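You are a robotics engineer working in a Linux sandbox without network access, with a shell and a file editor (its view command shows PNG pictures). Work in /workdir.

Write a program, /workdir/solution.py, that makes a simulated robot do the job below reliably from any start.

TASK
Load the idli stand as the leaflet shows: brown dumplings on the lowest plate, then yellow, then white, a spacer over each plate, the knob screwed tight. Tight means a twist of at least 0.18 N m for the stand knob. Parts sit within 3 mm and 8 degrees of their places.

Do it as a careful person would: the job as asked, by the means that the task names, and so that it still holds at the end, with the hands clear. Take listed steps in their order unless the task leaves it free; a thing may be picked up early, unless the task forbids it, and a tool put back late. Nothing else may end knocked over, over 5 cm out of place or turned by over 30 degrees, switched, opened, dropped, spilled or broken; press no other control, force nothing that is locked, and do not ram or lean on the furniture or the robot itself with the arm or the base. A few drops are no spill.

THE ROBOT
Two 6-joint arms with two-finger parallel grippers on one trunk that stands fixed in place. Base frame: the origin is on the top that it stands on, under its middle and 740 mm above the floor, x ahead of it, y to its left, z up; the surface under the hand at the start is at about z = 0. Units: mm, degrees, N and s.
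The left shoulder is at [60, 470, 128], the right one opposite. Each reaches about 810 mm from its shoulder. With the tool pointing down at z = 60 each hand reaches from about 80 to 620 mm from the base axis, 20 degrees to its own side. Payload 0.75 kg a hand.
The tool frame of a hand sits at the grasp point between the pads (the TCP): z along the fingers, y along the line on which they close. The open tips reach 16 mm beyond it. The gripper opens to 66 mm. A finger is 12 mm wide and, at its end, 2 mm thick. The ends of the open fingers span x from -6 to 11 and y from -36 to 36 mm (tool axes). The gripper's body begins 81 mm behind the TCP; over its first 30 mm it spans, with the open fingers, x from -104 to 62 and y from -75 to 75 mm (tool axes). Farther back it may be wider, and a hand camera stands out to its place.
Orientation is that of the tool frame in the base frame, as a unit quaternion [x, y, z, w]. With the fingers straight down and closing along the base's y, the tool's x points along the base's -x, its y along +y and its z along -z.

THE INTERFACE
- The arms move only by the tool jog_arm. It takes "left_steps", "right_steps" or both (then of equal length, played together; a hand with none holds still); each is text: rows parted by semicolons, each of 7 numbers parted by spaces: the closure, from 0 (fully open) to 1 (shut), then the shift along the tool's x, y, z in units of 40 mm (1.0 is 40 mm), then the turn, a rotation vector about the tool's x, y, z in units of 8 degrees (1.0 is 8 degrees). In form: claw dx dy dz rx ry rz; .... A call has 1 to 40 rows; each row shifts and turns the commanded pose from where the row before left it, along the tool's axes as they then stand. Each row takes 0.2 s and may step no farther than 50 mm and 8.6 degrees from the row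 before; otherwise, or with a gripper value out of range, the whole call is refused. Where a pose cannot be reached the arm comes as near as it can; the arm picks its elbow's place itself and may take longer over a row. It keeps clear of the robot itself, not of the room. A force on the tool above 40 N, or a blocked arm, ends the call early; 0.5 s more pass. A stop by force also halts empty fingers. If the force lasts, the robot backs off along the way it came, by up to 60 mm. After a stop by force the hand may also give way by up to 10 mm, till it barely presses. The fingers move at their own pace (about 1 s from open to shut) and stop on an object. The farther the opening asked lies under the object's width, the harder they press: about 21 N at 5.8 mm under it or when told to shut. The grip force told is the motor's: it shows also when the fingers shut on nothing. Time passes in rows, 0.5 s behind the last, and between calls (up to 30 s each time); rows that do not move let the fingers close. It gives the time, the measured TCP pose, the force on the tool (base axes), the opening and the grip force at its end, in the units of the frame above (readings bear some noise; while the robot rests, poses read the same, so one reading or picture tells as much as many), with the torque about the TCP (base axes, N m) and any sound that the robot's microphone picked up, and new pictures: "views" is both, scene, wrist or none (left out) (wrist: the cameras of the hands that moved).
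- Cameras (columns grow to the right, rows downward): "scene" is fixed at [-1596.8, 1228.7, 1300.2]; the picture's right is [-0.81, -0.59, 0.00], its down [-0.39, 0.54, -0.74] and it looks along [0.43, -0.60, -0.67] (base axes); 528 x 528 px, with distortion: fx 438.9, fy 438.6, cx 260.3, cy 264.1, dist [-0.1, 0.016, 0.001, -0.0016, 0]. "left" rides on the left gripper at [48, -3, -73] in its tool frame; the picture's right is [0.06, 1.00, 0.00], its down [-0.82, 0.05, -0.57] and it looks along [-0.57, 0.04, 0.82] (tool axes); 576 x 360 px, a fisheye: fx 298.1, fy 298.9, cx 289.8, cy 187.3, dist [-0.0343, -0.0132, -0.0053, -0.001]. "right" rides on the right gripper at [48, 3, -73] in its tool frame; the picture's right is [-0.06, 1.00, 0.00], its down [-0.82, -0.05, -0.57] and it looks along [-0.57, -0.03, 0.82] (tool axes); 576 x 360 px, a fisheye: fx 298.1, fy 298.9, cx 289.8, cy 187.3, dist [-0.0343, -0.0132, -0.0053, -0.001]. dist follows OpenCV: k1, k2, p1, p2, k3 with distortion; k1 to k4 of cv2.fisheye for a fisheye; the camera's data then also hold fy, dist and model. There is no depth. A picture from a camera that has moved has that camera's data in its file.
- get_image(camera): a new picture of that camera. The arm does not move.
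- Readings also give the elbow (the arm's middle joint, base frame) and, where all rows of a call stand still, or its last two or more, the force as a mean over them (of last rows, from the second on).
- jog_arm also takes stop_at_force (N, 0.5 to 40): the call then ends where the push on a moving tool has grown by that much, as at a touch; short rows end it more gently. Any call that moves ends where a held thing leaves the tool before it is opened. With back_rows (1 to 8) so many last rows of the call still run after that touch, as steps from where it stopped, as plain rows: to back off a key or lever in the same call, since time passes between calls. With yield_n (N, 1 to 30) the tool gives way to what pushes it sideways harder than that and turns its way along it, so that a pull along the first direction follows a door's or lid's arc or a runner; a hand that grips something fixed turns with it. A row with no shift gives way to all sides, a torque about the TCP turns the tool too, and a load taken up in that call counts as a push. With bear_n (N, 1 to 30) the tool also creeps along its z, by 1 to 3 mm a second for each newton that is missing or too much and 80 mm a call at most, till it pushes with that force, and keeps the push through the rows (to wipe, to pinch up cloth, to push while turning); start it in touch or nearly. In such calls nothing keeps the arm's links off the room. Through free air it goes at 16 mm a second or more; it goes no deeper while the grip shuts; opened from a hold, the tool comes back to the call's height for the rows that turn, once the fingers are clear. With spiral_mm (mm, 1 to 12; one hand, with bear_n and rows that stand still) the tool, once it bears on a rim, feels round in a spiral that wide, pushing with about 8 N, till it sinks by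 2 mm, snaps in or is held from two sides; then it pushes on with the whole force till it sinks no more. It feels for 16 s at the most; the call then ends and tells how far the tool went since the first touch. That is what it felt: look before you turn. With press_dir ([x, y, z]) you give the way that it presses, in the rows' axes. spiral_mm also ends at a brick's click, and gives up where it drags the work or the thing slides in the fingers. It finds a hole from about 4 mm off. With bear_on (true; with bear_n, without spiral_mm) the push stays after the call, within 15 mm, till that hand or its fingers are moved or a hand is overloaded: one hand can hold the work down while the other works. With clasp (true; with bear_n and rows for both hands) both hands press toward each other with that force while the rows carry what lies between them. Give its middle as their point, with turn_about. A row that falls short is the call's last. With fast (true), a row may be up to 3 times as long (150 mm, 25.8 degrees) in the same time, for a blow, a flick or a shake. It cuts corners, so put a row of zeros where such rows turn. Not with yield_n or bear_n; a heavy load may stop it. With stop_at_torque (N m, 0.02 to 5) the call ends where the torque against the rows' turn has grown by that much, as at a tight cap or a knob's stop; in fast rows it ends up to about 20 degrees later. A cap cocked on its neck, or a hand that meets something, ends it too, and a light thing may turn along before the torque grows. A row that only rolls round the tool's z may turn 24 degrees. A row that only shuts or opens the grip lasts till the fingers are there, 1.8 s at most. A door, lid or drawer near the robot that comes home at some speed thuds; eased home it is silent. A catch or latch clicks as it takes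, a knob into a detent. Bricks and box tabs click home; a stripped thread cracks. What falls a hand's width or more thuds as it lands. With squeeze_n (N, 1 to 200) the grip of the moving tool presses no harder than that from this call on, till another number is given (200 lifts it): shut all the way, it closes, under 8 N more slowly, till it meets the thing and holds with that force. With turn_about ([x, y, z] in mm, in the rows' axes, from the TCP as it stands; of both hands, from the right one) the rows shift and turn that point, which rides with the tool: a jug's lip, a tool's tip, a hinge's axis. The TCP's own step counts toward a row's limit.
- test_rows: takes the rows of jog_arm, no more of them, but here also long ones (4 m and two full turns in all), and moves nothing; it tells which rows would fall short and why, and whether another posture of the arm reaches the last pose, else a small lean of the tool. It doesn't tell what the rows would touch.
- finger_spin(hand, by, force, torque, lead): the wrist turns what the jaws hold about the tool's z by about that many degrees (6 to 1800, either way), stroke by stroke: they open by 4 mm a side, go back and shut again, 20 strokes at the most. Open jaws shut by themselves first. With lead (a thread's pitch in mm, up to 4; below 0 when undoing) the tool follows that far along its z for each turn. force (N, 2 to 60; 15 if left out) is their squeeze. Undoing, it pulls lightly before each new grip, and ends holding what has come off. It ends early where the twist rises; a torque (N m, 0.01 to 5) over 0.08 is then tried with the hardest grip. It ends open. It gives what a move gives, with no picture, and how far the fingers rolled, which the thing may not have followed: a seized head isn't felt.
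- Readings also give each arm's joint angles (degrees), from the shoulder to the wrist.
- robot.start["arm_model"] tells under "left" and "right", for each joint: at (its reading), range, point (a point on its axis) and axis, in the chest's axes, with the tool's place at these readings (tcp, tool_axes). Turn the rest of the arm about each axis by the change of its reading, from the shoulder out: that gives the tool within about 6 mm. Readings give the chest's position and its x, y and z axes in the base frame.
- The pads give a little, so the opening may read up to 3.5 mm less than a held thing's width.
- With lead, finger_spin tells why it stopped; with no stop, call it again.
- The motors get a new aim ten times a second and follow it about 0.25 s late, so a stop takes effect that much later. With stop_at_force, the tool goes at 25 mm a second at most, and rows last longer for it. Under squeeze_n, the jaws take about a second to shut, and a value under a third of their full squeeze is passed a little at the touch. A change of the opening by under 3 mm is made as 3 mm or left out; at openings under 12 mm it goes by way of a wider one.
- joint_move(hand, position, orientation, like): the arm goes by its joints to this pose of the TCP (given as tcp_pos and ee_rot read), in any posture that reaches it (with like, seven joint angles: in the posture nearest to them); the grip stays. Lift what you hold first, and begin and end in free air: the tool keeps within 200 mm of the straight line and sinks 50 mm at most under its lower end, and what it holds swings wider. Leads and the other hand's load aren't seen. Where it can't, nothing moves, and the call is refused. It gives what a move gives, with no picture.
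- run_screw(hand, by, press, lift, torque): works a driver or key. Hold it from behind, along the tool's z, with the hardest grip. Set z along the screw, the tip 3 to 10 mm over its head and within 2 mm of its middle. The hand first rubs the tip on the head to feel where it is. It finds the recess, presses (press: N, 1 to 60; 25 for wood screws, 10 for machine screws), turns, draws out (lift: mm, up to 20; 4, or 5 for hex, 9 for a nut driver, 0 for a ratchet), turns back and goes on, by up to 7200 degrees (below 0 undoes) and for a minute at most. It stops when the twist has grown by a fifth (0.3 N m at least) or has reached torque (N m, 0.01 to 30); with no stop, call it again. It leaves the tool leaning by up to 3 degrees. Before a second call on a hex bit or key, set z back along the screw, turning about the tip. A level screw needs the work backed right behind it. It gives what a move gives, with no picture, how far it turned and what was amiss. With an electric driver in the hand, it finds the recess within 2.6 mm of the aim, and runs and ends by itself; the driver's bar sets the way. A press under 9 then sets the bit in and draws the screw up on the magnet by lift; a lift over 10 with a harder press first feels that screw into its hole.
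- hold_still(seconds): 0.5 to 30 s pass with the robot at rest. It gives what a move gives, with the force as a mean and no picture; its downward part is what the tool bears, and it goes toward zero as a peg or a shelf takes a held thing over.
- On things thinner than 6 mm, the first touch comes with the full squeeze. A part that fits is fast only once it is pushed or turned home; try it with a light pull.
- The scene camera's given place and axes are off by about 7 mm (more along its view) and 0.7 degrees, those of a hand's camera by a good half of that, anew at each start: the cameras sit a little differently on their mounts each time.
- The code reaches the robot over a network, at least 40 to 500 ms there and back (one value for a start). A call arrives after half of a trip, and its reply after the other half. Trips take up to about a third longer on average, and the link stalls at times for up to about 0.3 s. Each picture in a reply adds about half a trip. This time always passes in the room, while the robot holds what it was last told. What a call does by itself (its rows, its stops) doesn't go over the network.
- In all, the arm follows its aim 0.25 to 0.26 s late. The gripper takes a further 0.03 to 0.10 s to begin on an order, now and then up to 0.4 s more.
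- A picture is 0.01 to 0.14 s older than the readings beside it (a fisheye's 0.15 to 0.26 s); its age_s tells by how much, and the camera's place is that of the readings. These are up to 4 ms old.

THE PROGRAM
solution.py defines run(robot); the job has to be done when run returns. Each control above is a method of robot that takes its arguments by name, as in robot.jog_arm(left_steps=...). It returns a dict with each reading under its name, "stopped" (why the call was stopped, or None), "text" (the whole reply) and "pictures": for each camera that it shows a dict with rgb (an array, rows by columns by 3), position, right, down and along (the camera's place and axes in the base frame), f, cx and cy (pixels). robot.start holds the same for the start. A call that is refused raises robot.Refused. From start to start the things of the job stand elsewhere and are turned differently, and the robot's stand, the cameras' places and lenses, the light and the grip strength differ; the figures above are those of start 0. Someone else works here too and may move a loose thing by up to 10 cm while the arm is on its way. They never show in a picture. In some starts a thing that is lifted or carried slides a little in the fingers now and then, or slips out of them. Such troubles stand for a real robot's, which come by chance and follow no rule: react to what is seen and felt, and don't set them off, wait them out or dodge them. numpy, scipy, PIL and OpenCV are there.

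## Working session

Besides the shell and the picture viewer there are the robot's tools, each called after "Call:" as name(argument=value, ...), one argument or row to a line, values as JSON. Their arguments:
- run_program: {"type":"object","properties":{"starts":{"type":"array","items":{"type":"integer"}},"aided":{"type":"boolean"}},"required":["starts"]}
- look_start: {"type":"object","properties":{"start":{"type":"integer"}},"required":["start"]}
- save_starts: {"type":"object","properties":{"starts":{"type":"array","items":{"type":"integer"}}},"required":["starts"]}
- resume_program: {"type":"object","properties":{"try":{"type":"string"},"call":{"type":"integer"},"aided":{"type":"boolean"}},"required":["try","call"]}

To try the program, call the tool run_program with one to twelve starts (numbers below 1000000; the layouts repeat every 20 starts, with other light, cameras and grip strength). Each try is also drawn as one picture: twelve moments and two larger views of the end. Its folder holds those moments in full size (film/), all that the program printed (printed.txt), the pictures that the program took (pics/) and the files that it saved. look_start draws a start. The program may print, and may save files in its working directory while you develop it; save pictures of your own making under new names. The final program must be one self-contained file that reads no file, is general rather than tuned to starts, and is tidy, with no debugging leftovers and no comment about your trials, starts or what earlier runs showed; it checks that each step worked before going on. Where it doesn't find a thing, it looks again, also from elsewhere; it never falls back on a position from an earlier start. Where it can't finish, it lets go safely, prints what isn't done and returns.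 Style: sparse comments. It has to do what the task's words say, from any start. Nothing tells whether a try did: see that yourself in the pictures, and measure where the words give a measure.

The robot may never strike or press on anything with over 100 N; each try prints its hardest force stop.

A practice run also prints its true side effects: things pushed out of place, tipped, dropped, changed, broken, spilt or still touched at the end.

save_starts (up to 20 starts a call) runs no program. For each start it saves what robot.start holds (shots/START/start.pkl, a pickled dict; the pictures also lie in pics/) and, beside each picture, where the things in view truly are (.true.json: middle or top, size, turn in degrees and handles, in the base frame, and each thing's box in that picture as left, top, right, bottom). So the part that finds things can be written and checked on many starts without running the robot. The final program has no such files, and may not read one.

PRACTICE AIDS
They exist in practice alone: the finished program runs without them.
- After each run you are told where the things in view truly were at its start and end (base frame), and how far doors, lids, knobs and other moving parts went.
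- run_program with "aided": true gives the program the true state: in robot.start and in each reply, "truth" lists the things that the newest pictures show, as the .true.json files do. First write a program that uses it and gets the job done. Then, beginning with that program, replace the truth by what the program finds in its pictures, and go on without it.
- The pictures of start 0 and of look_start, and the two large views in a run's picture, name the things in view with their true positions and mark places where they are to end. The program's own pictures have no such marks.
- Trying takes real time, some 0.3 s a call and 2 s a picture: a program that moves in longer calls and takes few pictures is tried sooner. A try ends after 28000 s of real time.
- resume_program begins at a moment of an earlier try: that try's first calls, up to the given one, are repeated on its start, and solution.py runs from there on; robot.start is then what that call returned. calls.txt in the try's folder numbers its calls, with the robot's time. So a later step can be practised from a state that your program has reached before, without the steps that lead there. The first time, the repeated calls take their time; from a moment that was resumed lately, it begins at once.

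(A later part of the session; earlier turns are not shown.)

View /workdir/tmp/ov0.png

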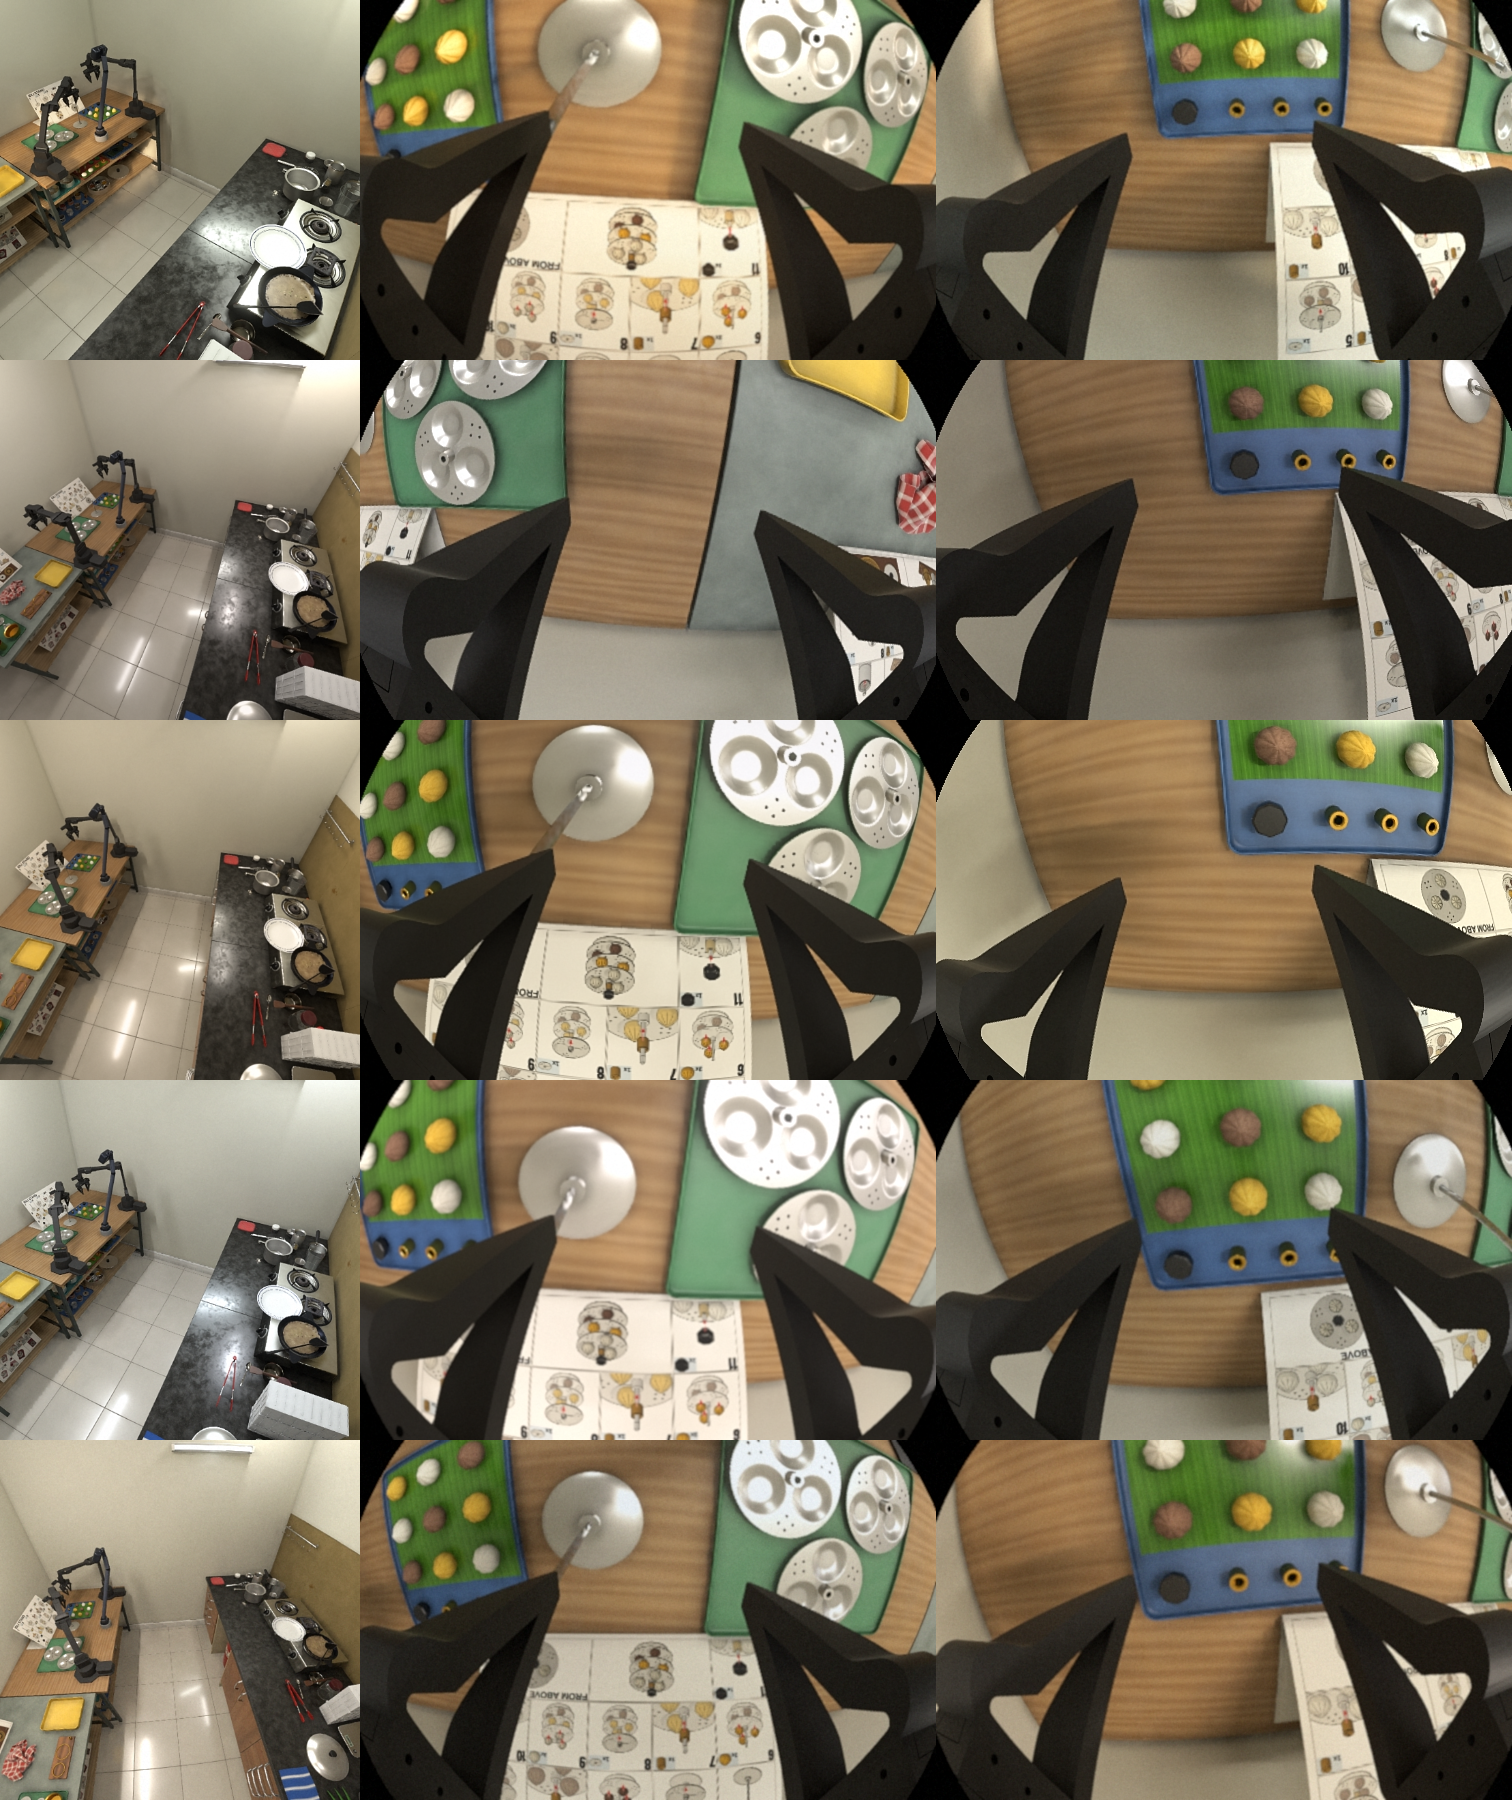

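```bash
cd /workdir; mkdir -p dev; cat > dev/base.py <<'E'
import numpy as np, cv2, pickle, json, os, time
from scipy.spatial.transform import Rotation as Rot

def rays(pic, uv):
    uv = np.atleast_2d(np.asarray(uv, float))
    x = (uv[:, 0] - pic['cx']) / pic['f']; y = (uv[:, 1] - pic['cy']) / pic['fy']
    rd = np.hypot(x, y) + 1e-12
    k = pic['dist']; th = rd.copy()
    for _ in range(12):
        t2 = th * th
        th = rd / (1 + t2 * (k[0] + t2 * (k[1] + t2 * (k[2] + t2 * k[3]))))
    s = np.sin(th) / rd
    return np.stack([x * s, y * s, np.cos(th)], 1)

def camR(pic):
    return np.stack([pic['right'], pic['down'], pic['along']], 1).astype(float)

def on_plane(pic, uv, z):
    d = rays(pic, uv) @ camR(pic).T
    p = np.asarray(pic['position'], float)
    return p + d * ((z - p[2]) / d[:, 2])[:, None]

def pix(pic, c):
    c = np.atleast_2d(c)
    r = np.hypot(c[:, 0], c[:, 1]) + 1e-12
    th = np.arctan2(r, c[:, 2]); t2 = th * th; k = pic['dist']
    rd = th * (1 + t2 * (k[0] + t2 * (k[1] + t2 * (k[2] + t2 * k[3]))))
    return np.stack([pic['cx'] + pic['f'] * rd * c[:, 0] / r, pic['cy'] + pic['fy'] * rd * c[:, 1] / r], 1)

def project(pic, P):
    return pix(pic, (np.atleast_2d(P) - np.asarray(pic['position'])) @ camR(pic))

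DOWN = np.array([[-1., 0, 0], [0, 1, 0], [0, 0, -1]])
def ori(yaw=0, pitch=0, roll=0):
    """pitch>0: the fingers point toward the yaw direction (camera goes low, behind)"""
    return Rot.from_euler('z', yaw, degrees=True).as_matrix() @ Rot.from_euler('y', -pitch, degrees=True).as_matrix() @ Rot.from_euler('x', roll, degrees=True).as_matrix() @ DOWN

class Arm:
    def __init__(s, robot, name):
        s.r = robot; s.n = name; s.take(robot.start); s.cp = s.p.copy(); s.cR = s.R.copy(); s.g = 0.0
    def take(s, d):
        s.last = d
        s.p = np.array(d[s.n + '_tcp_pos'], float); s.R = Rot.from_quat(d[s.n + '_ee_rot']).as_matrix()
        s.w = d[s.n + '_gripper_width']; s.f = np.array(d[s.n + '_ft_force'])
    def rows(s, p, R, step=40, rstep=8, n=None):
        rv = Rot.from_matrix(s.cR.T @ R).as_rotvec()
        n = n or int(max(1, np.ceil(np.linalg.norm(p - s.cp) / step), np.ceil(np.degrees(np.linalg.norm(rv)) / rstep)))
        out = []; d = (p - s.cp) / n; Rc = s.cR
        for i in range(n):
            out.append([s.g, *(Rc.T @ d / 40), *(np.degrees(rv) / n / 8)])
            Rc = Rc @ Rot.from_rotvec(rv / n).as_matrix()
        s.cp = np.array(p, float); s.cR = R
        return out
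    def send(s, rows, **kw):
        txt = '; '.join(' '.join('%.4f' % v for v in r) for r in rows)
        d = s.r.jog_arm(**{s.n + '_steps': txt}, **kw); s.take(d)
        e = np.degrees(Rot.from_matrix(s.R @ s.cR.T).as_rotvec())
        print(s.n, 't', d['t'], 'cmd', s.cp.round(1), 'err', (s.p - s.cp).round(1), e.round(1), 'F', s.f, 'w', s.w, 'q', d[s.n + '_joint angles'], d['stopped'])
        return d
    def go(s, p, R=None, still=0, step=40, **kw):
        rows = s.rows(np.array(p, float), s.cR if R is None else R, step) + [[s.g, 0, 0, 0, 0, 0, 0]] * still
        return s.send(rows, **kw)
    def grip(s, g, **kw):
        s.g = g
        return s.send([[g, 0, 0, 0, 0, 0, 0]], **kw)
    def look(s):
        d = s.r.get_image(camera=s.n)
        return d['pictures'][s.n]
E
cat > dev/e1.py <<'E'
def run(robot):
    print(os.getcwd(), os.path.exists('/workdir/dev/base.py'))
    L = Arm(robot, 'left'); R = Arm(robot, 'right')
    d = L.send([[0,0,0,0,0,0,0]]*2); print(d['text']); print(d.keys())
    d = L.send([[0,0,0,0,0,0,0]]*2)
    L.go([287, 8, 270], ori(0, 0), still=2)
    L.go([380, 50, 270], ori(0, 10), still=2); L.look()
    L.go([420, 60, 230], ori(0, 0), still=2); L.look()
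    L.go([420, -20, 230], ori(0, 0), still=2); L.look()
    L.go([420, -20, 260], ori(0, 0), still=2)
    L.go([250, 163, 260], ori(0, -20), still=2); d = robot.get_image(camera='left'); print(d['text']); print(d.keys())
    L.go([260, 163, 110], ori(0, -25), still=2); L.look()
    L.go([249, 163, 70], ori(0, 0), still=2); L.look()
    L.go([260, 163, 110], ori(0, 0), still=2)
    L.go([280, 90, 110], ori(-80, 20), still=2); L.look()
    L.go([280, 163, 150], ori(-80, 20), still=2); L.look()
    L.go([280, 163, 250], ori(-80, 30), still=2); L.look()
    L.go([290, 20, 230], ori(-80, 0), still=2); L.look()
    L.go([280, 163, 250], ori(-60, 0), still=2)
    R.go([380, -280, 120], ori(0, -20), still=2); R.look()
    R.go([418, -288, 60], ori(0, 0), still=2); R.look()
    R.go([380, -280, 220], ori(0, 0), still=2)
E
cat dev/base.py dev/e1.py > solution.py
python3 - <<'E'
import sys; sys.path.insert(0,'dev')
from base import *
d=pickle.load(open('shots/0/start.pkl','rb'))
print(on_plane(d['pictures']['left'],[[88,200],[400,207]],0))
print(on_plane(d['pictures']['right'],[[335,143]],0))
E
```

```text
[[ 469.68322057 -271.48971724    0.        ]
 [ 462.74494627  166.00779656    0.        ]]
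[[ 469.11637696 -235.99742867    0.        ]]
```

Call:
run_program(
  starts=[0],
  aided=true,
)

```text
start 0: the program ran to its end; ended at 38 s after 31 calls; force stops 0; side effects: none; picture: runs/002_start0/film.png
truly, at the start (base frame, mm): idli stand middle [298.0, -39.0, 92.0], turned -98.0 degrees; idli plate middle [249.0, 163.0, 18.0], turned -90.0 degrees; brass spacer middle [417.0, -178.0, 15.0], turned -89.0 degrees; brown dumpling middle [210.0, -198.0, 23.0], turned -89.0 degrees; brown dumpling middle [280.0, -272.0, 23.0], turned -89.0 degrees; brown dumpling middle [350.0, -346.0, 23.0], turned -89.0 degrees; idli plate middle [249.0, 327.0, 18.0], turned -90.0 degrees; brass spacer middle [418.0, -233.0, 15.0], turned -89.0 degrees; yellow dumpling middle [279.0, -197.0, 23.0], turned -89.0 degrees; yellow dumpling middle [349.0, -271.0, 23.0], turned -89.0 degrees; yellow dumpling middle [212.0, -348.0, 23.0], turned -89.0 degrees; idli plate middle [391.0, 245.0, 18.0], turned -90.0 degrees; brass spacer middle [418.0, -288.0, 15.0], turned -89.0 degrees; white dumpling middle [348.0, -196.0, 23.0], turned -89.0 degrees; white dumpling middle [211.0, -273.0, 23.0], turned -89.0 degrees; white dumpling middle [281.0, -347.0, 23.0], turned -89.0 degrees
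truly, at the end (base frame, mm): idli stand middle [298.0, -39.0, 92.0], turned -98.0 degrees; idli plate middle [248.0, 163.0, 18.0], turned -89.0 degrees; brass spacer middle [417.0, -178.0, 15.0], turned -89.0 degrees; brown dumpling middle [210.0, -198.0, 23.0], turned -89.0 degrees; brown dumpling middle [280.0, -272.0, 23.0], turned -89.0 degrees; brown dumpling middle [350.0, -346.0, 23.0], turned -89.0 degrees; idli plate middle [249.0, 327.0, 18.0], turned -90.0 degrees; brass spacer middle [418.0, -233.0, 15.0], turned -89.0 degrees; yellow dumpling middle [279.0, -197.0, 23.0], turned -89.0 degrees; yellow dumpling middle [349.0, -271.0, 23.0], turned -89.0 degrees; yellow dumpling middle [212.0, -348.0, 23.0], turned -89.0 degrees; idli plate middle [391.0, 245.0, 18.0], turned -90.0 degrees; brass spacer middle [418.0, -288.0, 15.0], turned -89.0 degrees; white dumpling middle [348.0, -196.0, 23.0], turned -89.0 degrees; white dumpling middle [211.0, -273.0, 23.0], turned -89.0 degrees; white dumpling middle [281.0, -347.0, 23.0], turned -89.0 degrees
.6, 0.0, 15.7, 0.0, 120.0, 63.3] None
left t 5.1 cmd [380.  50. 270.] err [  0.6  -1.2 -33.5] [0.9 1.2 0.2] F [  7.4 -10.9   5.7] w 66.1 q [55.6, 38.9, 0.0, 29.6, -8.1, 107.1, 53.0] None
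left t 6.7 cmd [420.  60. 230.] err [-12.3   0.1 -11.5] [ 0.3 -3.1  0.5] F [-2.3  3.8 -0.4] w 66.1 q [50.7, 48.1, 0.0, 15.4, -2.8, 114.8, 49.8] None
left t 7.9 cmd [420. -20. 230.] err [-12.1  79.6 -11.9] [ 0.2 -3.1  0.5] F [-2.6  2.9 -0.6] w 66.1 q [50.7, 48.4, 0.0, 14.8, -2.8, 115.0, 49.8] None
left t 9.4 cmd [420. -20. 260.] err [-12.3  79.7 -41.7] [ 0.2 -3.1  0.5] F [-1.4  0.9 -0.1] w 66.1 q [50.7, 48.4, 0.0, 14.8, -2.8, 115.1, 49.8] None
left t 12.1 cmd [250. 163. 260.] err [-18.8  77.3 -51.5] [-0.1 -3.3 -0.3] F [ 2.3 -4.7  1.1] w 66.1 q [45.2, -6.3, 0.0, 102.6, 11.8, 95.6, 44.7] None
taken
dict_keys(['stopped', 'text', 'taken', 'truth', 'pictures'])
left t 14.5 cmd [260. 163. 110.] err [ -8.3  75.7 -49.5] [-0.5 -3.6 -0.2] F [-0.7 -0.5  2.9] w 66.1 q [41.0, 8.5, 0.0, 116.0, 14.9, 72.4, 33.9] None
left t 16.9 cmd [249. 163.  70.] err [  1.9  75.5 -39.8] [-1.4 -3.8  0.5] F [-0.9  0.7 22.4] w 65.8 q [51.9, 0.6, 0.0, 130.8, -3.0, 45.3, 54.3] None
left t 18.8 cmd [260. 163. 110.] err [ -8.3  80.5 -55.3] [ 0.5 -2.4 -0.2] F [-0.7 -1.  -4.1] w 66.1 q [51.2, -2.0, 0.0, 127.7, -2.7, 53.1, 52.4] None
left t 22.2 cmd [280.  90. 110.] err [-10.4  80.6 -48. ] [ 0.2 -2.8 -0.4] F [-2.7  2.7  1.3] w 66.1 q [50.9, -0.1, 0.0, 126.8, 13.1, 34.8, -39.5] None
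left t 24.4 cmd [280. 163. 150.] err [ -9.3  76.4 -49.5] [-0.1 -2.8 -0.2] F [ 1.9 -3.8 -1.5] w 66.1 q [40.7, -13.5, 0.0, 132.7, 15.7, 44.0, -49.7] None
left t 26.5 cmd [280. 163. 250.] err [-18.7  80.5 -54.3] [ 0.4 -2.5 -0.3] F [-0.1 -1.9 -2.9] w 66.1 q [36.0, -25.5, 0.0, 126.3, 22.6, 57.3, -53.6] None
left t 28.8 cmd [290.  20. 230.] err [-13.1  80.9 -50.9] [-0.1 -3.  -0.5] F [-2.2  5.9 -1.7] w 66.1 q [60.8, 12.7, 0.0, 82.8, -2.6, 83.0, -19.4] None
left t 31.1 cmd [280. 163. 250.] err [-14.6  77.9 -49.9] [-0.  -3.  -0.7] F [ 3.  -4.8  1.5] w 66.1 q [49.6, -10.7, 0.0, 107.3, -2.3, 81.5, -10.8] None
right t 33.4 cmd [ 380. -280.  120.] err [-3.   3.   2.3] [ 0.1 -0.5 -0.1] F [-2.6 -1.1  1.5] w 66.1 q [26.6, 16.5, 0.0, 90.6, 8.8, 90.4, 25.4] None
right t 35.5 cmd [ 418. -288.   60.] err [ 3.3  0.3 -3.5] [0.1 0.5 0.3] F [ 5.   3.5 -0.2] w 66.1 q [26.6, 16.5, 0.0, 101.9, 0.4, 62.0, 26.0] None
right t 38.1 cmd [ 380. -280.  220.] err [-0.2  0.2 -7.9] [-0.3  1.1 -0.1] F [ 0.3 -0.7 -3.4] w 66.1 q [30.6, 3.3, 0.0, 89.0, 0.3, 89.0, 30.6] None
```

```bash
cd /workdir; ls runs/002_start0 runs/002_start0/pics; head -c 2500 runs/002_start0/printed.txt; head -20 runs/002_start0/calls.txt | cut -c1-200
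cat > dev/mont.py <<'E'
import sys, cv2, numpy as np
out=sys.argv[1]; cols=int(sys.argv[2]); sc=float(sys.argv[3]); fs=sys.argv[4:]
ims=[]
for f in fs:
    im=cv2.imread(f); 
    if im.shape[:2]!=(360,576): im=cv2.copyMakeBorder(cv2.resize(im,(int(im.shape[1]*360/im.shape[0]),360)),0,0,0,max(0,576-int(im.shape[1]*360/im.shape[0])),0)[:,:576]
    im=cv2.resize(im,None,fx=sc,fy=sc,interpolation=cv2.INTER_AREA if sc<1 else cv2.INTER_CUBIC)
    cv2.putText(im,f.split('/')[-1][:-4],(4,14),0,0.5,(0,0,255),1); ims.append(im)
while len(ims)%cols: ims.append(np.zeros_like(ims[0]))
cv2.imwrite(out,np.vstack([np.hstack(ims[i:i+cols]) for i in range(0,len(ims),cols)]))
E
python3 dev/mont.py tmp/m.png 3 1 $(ls runs/002_start0/pics/*.png | tail -12)
```

```text
runs/002_start0:
calls.txt
film
film.png
pics
printed.txt
solution.py

runs/002_start0/pics:
000_left.json
000_left.png
000_right.json
000_right.png
000_scene.json
000_scene.png
006_left.json
006_left.png
008_left.json
008_left.png
010_left.json
010_left.png
014_left.json
014_left.png
016_left.json
016_left.png
018_left.json
018_left.png
023_left.json
023_left.png
025_left.json
025_left.png
027_left.json
027_left.png
030_left.json
030_left.png
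033_right.json
033_right.png
036_right.json
036_right.png
/workdir/runs/002_start0 True
left t 1.1 cmd [287.1   8.1 213.9] err [0.2 0.5 0.3] [ 0.1 -0.1 -0. ] F [-2.6  5.6 -2.6] w 66.1 q [63.8, 38.1, 0.0, 35.1, -0.1, 108.2, 63.3] None
t: 1.1
left_tcp_pos: [287.3, 8.6, 214.2]
left_ee_rot: [0.004, 1.0, 0.011, -0.004]
left_ft_force: [-2.6, 5.6, -2.6]
left_mean force: [-2.79, 6.14, -3.17]
left_moment: [-0.1, 0.01, -0.01]
left_gripper_width: 66.1
left_grasp_force: 0.0
left_joint angles: [63.8, 38.1, 0.0, 35.1, -0.1, 108.2, 63.3]
left_elbow: [162.1, 262.1, 327.0]
right_tcp_pos: [337.4, -287.9, 290.3]
right_ee_rot: [-0.002, 1.0, -0.004, -0.008]
right_ft_force: [-1.0, -1.2, -0.5]
right_mean force: [-0.79, -0.61, -1.08]
right_moment: [0.03, -0.04, -0.03]
right_gripper_width: 66.1
right_grasp_force: 0.0
right_joint angles: [33.2, -3.4, 0.0, 82.1, 0.1, 102.5, 33.0]
right_elbow: [94.9, -447.0, 430.8]
left joints allow a turn about the tool's z of: [230.0, -110.0]
chest position: [0.1, -0.0, 128.0]
chest axes: [[1.0, 0.0, 0.0], [0.0, 1.0, 0.0], [0.0, 0.0, 1.0]]
dict_keys(['stopped', 'text', 't', 'left_tcp_pos', 'left_ee_rot', 'left_ft_force', 'left_mean force', 'left_moment', 'left_gripper_width', 'left_grasp_force', 'left_joint angles', 'left_elbow', 'right_tcp_pos', 'right_ee_rot', 'right_ft_force', 'right_mean force', 'right_moment', 'right_gripper_width', 'right_grasp_force', 'right_joint angles', 'right_elbow', "left joints allow a turn about the tool's z of", 'chest position', 'chest axes', 'truth', 'pictures'])
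left t 2.2 cmd [287.1   8.1 213.9] err [0.2 0.5 0.4] [ 0.1 -0.1 -0. ] F [-3.   5.7 -3.6] w 66.1 q [63.8, 38.1, 0.0, 35.1, -0.1, 108.2, 63.3] None
left t 3.4 cmd [287.   8. 270.] err [ -0.6   2.  -21. ] [ 0.2  0.1 -0.5] F [-1.3  3.6 -0.6] w 66.1 q [63.8, 44.6, 0.0, 15.7, 0.0, 120.0, 63.3] None
left t 5.1 cmd [380.  50. 270.] err [  0.6  -1.2 -33.5] [0.9 1.2 0.2] F [  7.4 -10.9   5.7] w 66.1 q [55.6, 38.9, 0.0, 29.6, -8.1, 107.1, 53.0] None
left t 6.7 cmd [420.  60. 230.] err [-12.3   0.1 -11.5] [ 0.3 -3.1  0.5] F [-2.3  3.8 -0.4] w 66.1 q [50.7, 48.1, 0.0, 15.4, -2.8, 114.8, 49.8] None
left t 7.9 cmd [420. -20. 230.] err [-12.1  79.6 -11.9] [ 0.2 -3.1  0.5] F [-2.6  2.9 -0.6] w 66.1 q [50.7, 48.4, 0.0, 14.8, -2.8, 115.0, 49.8] None
left t 9.4 cmd [420. -20. 260.] err [-12.3  79.7 -41.7] [ 0.2 -3.1  0.5] F [-1.4  0.9 -0.1] w 66.1 q [50.7, 48.4, 0.0, 14.8, -2.8, 115.1, 49.8] None
left t 12.1 cmd [250. 163. 260.] err [-18.8  77.3 -51.5] [-0.1 -3.3 -0.3] F [ 2.3 -4.7  1.1] w 66.1 q [45.2, -6.3, 0.0, 102.6, 11.8, 95.6,1 1.1 s jog_arm
2 2.2 s jog_arm
3 3.4 s jog_arm
4 5.1 s jog_arm
5 5.4 s get_image
6 6.7 s jog_arm
7 6.9 s get_image
8 7.9 s jog_arm
9 8.2 s get_image
10 9.4 s jog_arm
11 12.1 s jog_arm
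12 12.4 s get_image
13 14.5 s jog_arm
14 14.8 s get_image
15 16.9 s jog_arm
16 17.1 s get_image
17 18.8 s jog_arm
18 22.2 s jog_arm
19 22.5 s get_image
20 24.4 s jog_arm
```

View /workdir/tmp/m.png

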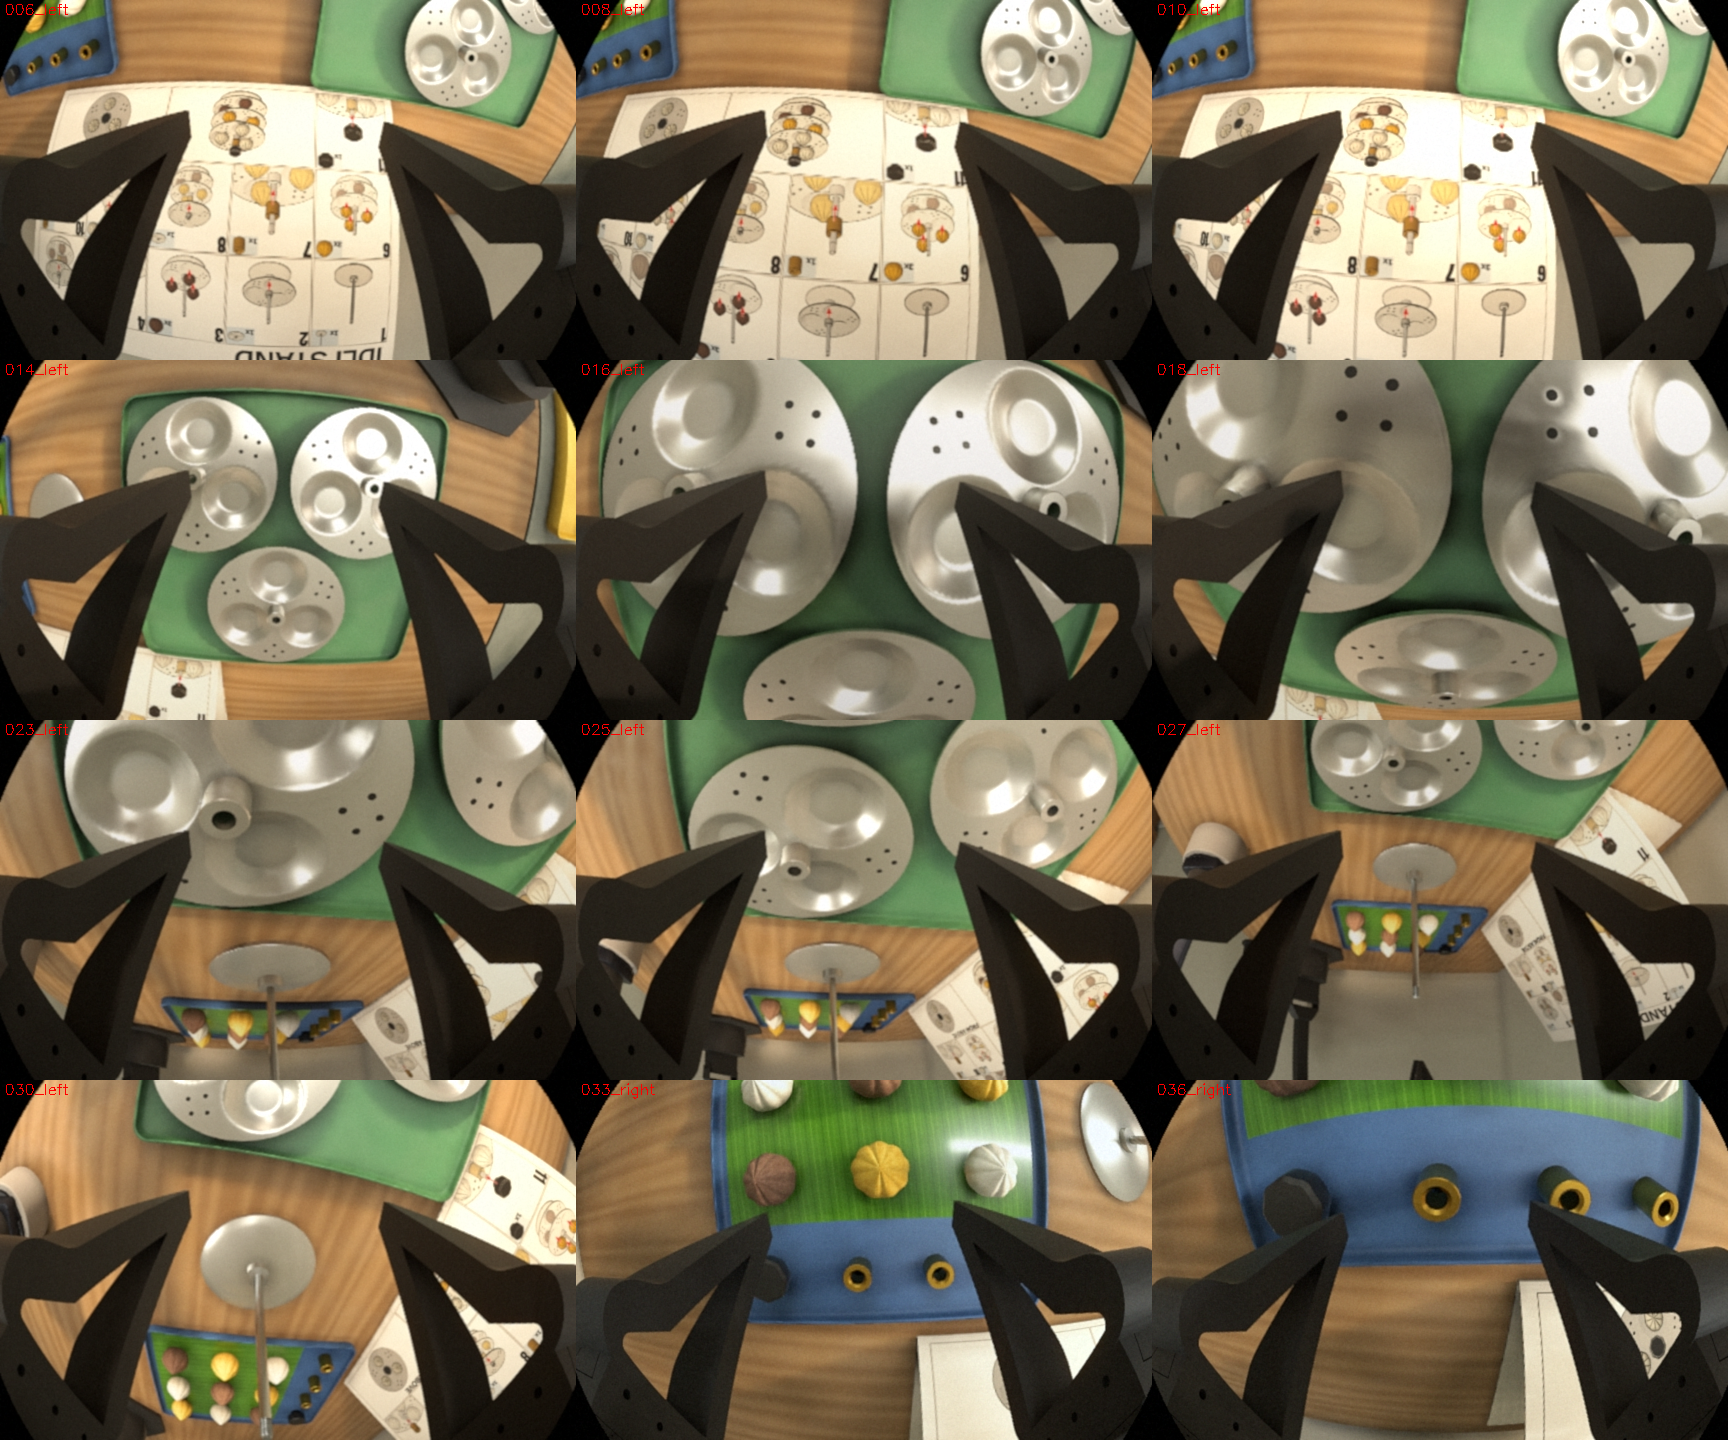

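```bash
cd /workdir; cat >> dev/base.py <<'E'

SH = {'left': np.array([60., 470, 128]), 'right': np.array([60., -470, 128])}
def ik(name, p, R):
    w = np.asarray(p) - 199.8 * R[:, 2] - SH[name]
    head = np.arctan2(w[1], w[0]); r = np.hypot(w[0], w[1]); D = np.hypot(r, w[2])
    c = (D * D - 305.94 ** 2 - 300 ** 2) / (2 * 305.94 * 300)
    if c > 1: return None, D
    e = np.arccos(c); a = np.arctan2(r, w[2]) - np.arctan2(300 * np.sin(e), 305.94 + 300 * np.cos(e))
    F = Rot.from_euler('ZY', [head, a + e]).as_matrix()
    M = F.T @ R
    q5, q6, q7 = Rot.from_matrix(M).as_euler('ZYZ', degrees=True)
    sg = -1 if name == 'left' else 1
    return np.array([sg * np.degrees(head), np.degrees(a) - 11.31, 0, np.degrees(e) + 11.31, sg * q5, q6, sg * q7]), D
E
python3 - <<'E'
import sys; sys.path.insert(0,'dev')
from base import *
np.set_printoptions(precision=1,suppress=True)
for s in [0,1,3]:
  d=pickle.load(open(f'shots/{s}/start.pkl','rb'))
  for n in ['left','right']:
    print(ik(n,d[n+'_tcp_pos'],Rot.from_quat(d[n+'_ee_rot']).as_matrix()),d[n+'_joint angles'])
print(ik('left',[280-9.3,163+76.4,150-49.5],ori(-80,20)))
for n,p,R in [('left',[420,90,200],ori(0,30)),('left',[420,0,200],ori(-20,30)),('left',[420,70,120],ori(-10,30)),('right',[420,-160,200],ori(0,30)),('right',[420,-70,200],ori(10,30)),('right',[420,-170,110],ori(0,30))]:
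    print(n,p,ik(n,p,R))
E
```

```text
(array([ 63.8,  37.9,   0. ,  35.4,   0. , 107.9,  63.4]), np.float64(592.5710091560203)) [63.8, 38.1, 0.0, 35.2, 0.1, 108.0, 63.3]
(array([ 33.2,  -3.5,   0. ,  82.2,   0.1, 102.4,  33. ]), np.float64(493.7765191836533)) [33.2, -3.4, 0.0, 82.1, 0.1, 102.4, 33.0]
(array([-0.1, -3.7,  0. , 88.5, -0. , 96.4, -0.4]), np.float64(473.70174230268344)) [0.0, -3.5, 0.0, 88.3, 0.0, 96.4, -0.4]
(array([10. , -1.1,  0. , 84.1, -0. , 98.2, 10. ]), np.float64(487.72231846214265)) [10.0, -1.1, 0.0, 84.1, -0.1, 98.1, 9.9]
(array([ 55.4,  34.7,   0. ,  41.1,   0. , 105.3,  54.9]), np.float64(585.5479018594608)) [55.3, 34.9, 0.0, 40.9, 0.1, 105.4, 54.8]
(array([40. ,  4.6,  0. , 86.6,  0.1, 90. , 39.8]), np.float64(479.7030331703945)) [40.0, 4.7, 0.0, 86.5, 0.1, 90.0, 39.8]
(array([ 39.4, -12.2,   0. , 131.3,  17.7,  46.9, -51.2]), np.float64(303.1217408598022))
left [420, 90, 200] (array([ 55.6,  20.4,   0. ,  72.5, -25.9,  71. ,  60.7]), np.float64(521.6249899088068))
left [420, 0, 200] (array([ 58.6,  32.5,   0. ,  52.9, -19.2,  71.3,  41. ]), np.float64(566.4032800843705))
left [420, 70, 120] (array([ 55.6,  23.8,   0. ,  82.7, -26.1,  54.5,  57.4]), np.float64(492.0389370480539))
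right [420, -160, 200] (array([ 50. ,   9.3,   0. ,  88.7, -25.2,  64. ,  57.6]), np.float64(473.0672574775841))
right [420, -70, 200] (array([ 55.6,  21.1,   0. ,  71.5, -22.8,  67.2,  50.8]), np.float64(524.3161409679848))
right [420, -170, 110] (array([ 49.1,  12.6,   0. , 101.9, -30.1,  48.9,  65.8]), np.float64(426.2474545093018))
```

```bash
cd /workdir; cat > dev/e2.py <<'E'
def run(robot):
    L = Arm(robot, 'left'); R = Arm(robot, 'right')
    L.go([280, 60, 235], ori(0, 15))
    L.go([460, 110, 200], ori(0, 30), still=2); L.look()
    L.go([460, 0, 200], ori(-10, 30), still=2); L.look()
    L.go([460, 60, 200], ori(-10, 30), still=0)
    L.go([460, 60, 110], ori(-10, 30), still=2); L.look()
    L.go([450, 0, 90], ori(-15, 25), still=2); L.look()
    L.go([450, 60, 200], ori(-15, 25), still=0)
    L.go([330, 200, 260], ori(-60, 30), still=0)
    R.go([460, -170, 200], ori(0, 30), still=2); R.look()
    R.go([460, -170, 110], ori(0, 30), still=2); R.look()
    R.go([450, -170, 70], ori(0, 20), still=2); R.look()
    R.go([330, -170, 260], ori(0, 0), still=2)
    L.go([330, 20, 280], ori(-90, 65), still=2); L.look()
    R.go([330, -170, 260], ori(90, 0), still=2); L.look()
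    R.grip(1.0); R.grip(1.0); L.look(); R.look()
    R.go([330, -170, 260], ori(0, 0), still=2); L.look()
    R.go([330, -150, 300], ori(90, 70), still=2); L.look()
E
cat dev/base.py dev/e2.py > solution.py
```

```text
(no output)
```

Call:
run_program(
  starts=[0],
)

```text
start 0: the program ran to its end; ended at 43 s after 31 calls; force stops 0; side effects: none; picture: runs/003_start0/film.png
truly, at the start (base frame, mm): idli stand middle [298.0, -39.0, 92.0], turned -98.0 degrees; idli plate middle [249.0, 163.0, 18.0], turned -90.0 degrees; brass spacer middle [417.0, -178.0, 15.0], turned -89.0 degrees; brown dumpling middle [210.0, -198.0, 23.0], turned -89.0 degrees; brown dumpling middle [280.0, -272.0, 23.0], turned -89.0 degrees; brown dumpling middle [350.0, -346.0, 23.0], turned -89.0 degrees; idli plate middle [249.0, 327.0, 18.0], turned -90.0 degrees; brass spacer middle [418.0, -233.0, 15.0], turned -89.0 degrees; yellow dumpling middle [279.0, -197.0, 23.0], turned -89.0 degrees; yellow dumpling middle [349.0, -271.0, 23.0], turned -89.0 degrees; yellow dumpling middle [212.0, -348.0, 23.0], turned -89.0 degrees; idli plate middle [391.0, 245.0, 18.0], turned -90.0 degrees; brass spacer middle [418.0, -288.0, 15.0], turned -89.0 degrees; white dumpling middle [348.0, -196.0, 23.0], turned -89.0 degrees; white dumpling middle [211.0, -273.0, 23.0], turned -89.0 degrees; white dumpling middle [281.0, -347.0, 23.0], turned -89.0 degrees
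truly, at the end (base frame, mm): idli stand middle [298.0, -39.0, 92.0], turned -98.0 degrees; idli plate middle [249.0, 163.0, 18.0], turned -90.0 degrees; brass spacer middle [417.0, -178.0, 15.0], turned -89.0 degrees; brown dumpling middle [210.0, -198.0, 23.0], turned -89.0 degrees; brown dumpling middle [280.0, -272.0, 23.0], turned -89.0 degrees; brown dumpling middle [350.0, -346.0, 23.0], turned -89.0 degrees; idli plate middle [249.0, 327.0, 18.0], turned -90.0 degrees; brass spacer middle [418.0, -233.0, 15.0], turned -89.0 degrees; yellow dumpling middle [279.0, -197.0, 23.0], turned -89.0 degrees; yellow dumpling middle [349.0, -271.0, 23.0], turned -89.0 degrees; yellow dumpling middle [212.0, -348.0, 23.0], turned -89.0 degrees; idli plate middle [391.0, 245.0, 18.0], turned -90.0 degrees; brass spacer middle [418.0, -288.0, 15.0], turned -89.0 degrees; white dumpling middle [348.0, -196.0, 23.0], turned -89.0 degrees; white dumpling middle [211.0, -273.0, 23.0], turned -89.0 degrees; white dumpling middle [281.0, -347.0, 23.0], turned -89.0 degrees
 t 3.2 cmd [460. 110. 200.] err [-1.4  0.5  0.1] [-0.4  0.5  0.2] F [-4.6  5.8 -2. ] w 66.1 q [50.1, 22.1, 0.0, 69.8, -23.5, 69.7, 55.1] None
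left t 5.4 cmd [460.   0. 200.] err [-3.1 -0.8  3.2] [-0.6  0.4  0.2] F [-6.1  8.9 -4. ] w 66.1 q [56.5, 44.2, 0.0, 31.3, -20.9, 83.2, 45.3] None
left t 7.0 cmd [460.  60. 200.] err [ 0.6 -2.1 -6.4] [ 0.3  0.9 -0.2] F [ 5.6 -7.7  2.8] w 66.1 q [52.3, 29.5, 0.0, 58.9, -20.4, 70.4, 45.4] None
left t 8.8 cmd [460.  60. 110.] err [ 1.4 -3.2  7.1] [-0.7  0.  -0.2] F [ 0.8 -0.7  2.2] w 66.1 q [52.4, 30.7, 0.0, 72.0, -23.3, 56.1, 51.8] None
left t 10.8 cmd [450.   0.  90.] err [-0.3 -0.8  2.2] [-0.1  0.3  0.4] F [-6.   8.4 -1.3] w 66.1 q [55.5, 42.7, 0.0, 53.8, -17.4, 65.2, 45.6] None
left t 12.9 cmd [450.  60. 200.] err [-2.6 -0.4 -9.3] [0.5 0.8 0.1] F [ 2.4 -5.3 -0.8] w 66.1 q [51.7, 29.1, 0.0, 58.7, -15.0, 73.3, 38.6] None
left t 15.0 cmd [330. 200. 260.] err [-4.5  0.3  0.1] [-0.4  0.4  0.2] F [ 3.2 -4.2  0.8] w 66.1 q [40.0, -14.4, 0.0, 104.6, 11.7, 61.9, -22.7] None
right t 17.2 cmd [ 460. -170.  200.] err [-3.2 -2.5 -0.5] [-0.1  0.1 -0.1] F [-1.1 -1.9  0.4] w 66.1 q [45.1, 12.5, 0.0, 84.3, -23.3, 63.2, 52.1] None
right t 19.4 cmd [ 460. -170.  110.] err [1.2 2.  3.7] [ 0.3 -0.3 -0.1] F [0.3 0.2 2.3] w 66.1 q [45.1, 17.4, 0.0, 94.1, -27.8, 49.4, 59.9] None
right t 21.3 cmd [ 450. -170.   70.] err [-0.7 -0.2 -0.6] [-0.3 -0.  -0.2] F [-5.  -3.6 -0.1] w 66.1 q [43.2, 22.0, 0.0, 92.9, -17.6, 51.7, 52.6] None
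right t 24.0 cmd [ 330. -170.  260.] err [ 2.3 -0.5 -6. ] [-1.1  0.6  0.2] F [-1.  -1.2 -3.2] w 66.1 q [47.9, 10.3, 0.0, 71.8, -0.4, 99.2, 47.6] None
left t 26.4 cmd [330.  20. 280.] err [0.8 5.  3.6] [-0.2  0.2  0.6] F [-4.   3.9 -0.8] w 66.1 q [44.4, 4.3, 0.0, 96.3, 65.3, 45.0, -79.7] None
right t 30.4 cmd [ 330. -170.  260.] err [ 3.1  1.3 -4.2] [-0.5  0.2 -0.4] F [4.4 4.6 2.8] w 66.1 q [48.0, 10.1, 0.0, 71.7, -0.3, 98.6, -41.7] None
right t 32.5 cmd [ 330. -170.  260.] err [ 2.5  1.2 -4. ] [-0.6  0.2 -0.2] F [3.  3.  0.8] w 0.0 q [48.0, 10.1, 0.0, 71.7, -0.3, 98.8, -41.9] None
right t 33.5 cmd [ 330. -170.  260.] err [ 2.5  1.2 -4. ] [-0.6  0.2 -0.2] F [2.8 2.5 0.6] w 0.0 q [48.0, 10.1, 0.0, 71.8, -0.3, 98.8, -41.9] None
right t 37.8 cmd [ 330. -170.  260.] err [ 2.3  1.1 -3.8] [-0.6  0.2  0.5] F [3.2 3.4 1.8] w 0.0 q [48.0, 10.0, 0.0, 71.8, -0.2, 98.7, 47.6] None
right t 42.1 cmd [ 330. -150.  300.] err [-2.   0.7  2.6] [-0.2 -0.7  0.3] F [-0.9  0.1  2.4] w 0.0 q [26.4, -10.1, 0.0, 112.0, 73.3, 61.4, -93.6] None
```

```bash
cd /workdir; ls runs/003_start0/pics/*.png | xargs -n1 basename | tr '\n' ' '; python3 - <<'E'
import cv2,glob,numpy as np
fs=sorted(glob.glob('runs/003_start0/pics/*.png'))[3:]
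ims=[cv2.resize(cv2.imread(f)[::-1,::-1][:,90:486],None,fx=1.25,fy=1.25,interpolation=cv2.INTER_CUBIC) for f in [fs[i] for i in (0,1,2,4,5,6)]]
cv2.imwrite('tmp/m.png',np.vstack([np.hstack(ims[:3]),np.hstack(ims[3:6])]))
ims=[cv2.imread(f)[::-1,::-1] for f in fs[7:]]
while len(ims)<6: ims.append(ims[0]*0)
cv2.imwrite('tmp/m2.png',np.vstack([np.hstack(ims[:3]),np.hstack(ims[3:6])]))
E
```

```text
000_left.png 000_right.png 000_scene.png 003_left.png 006_left.png 009_left.png 012_left.png 017_right.png 019_right.png 021_right.png 025_left.png 028_left.png 031_left.png 032_right.png 035_left.png 037_left.png 
```

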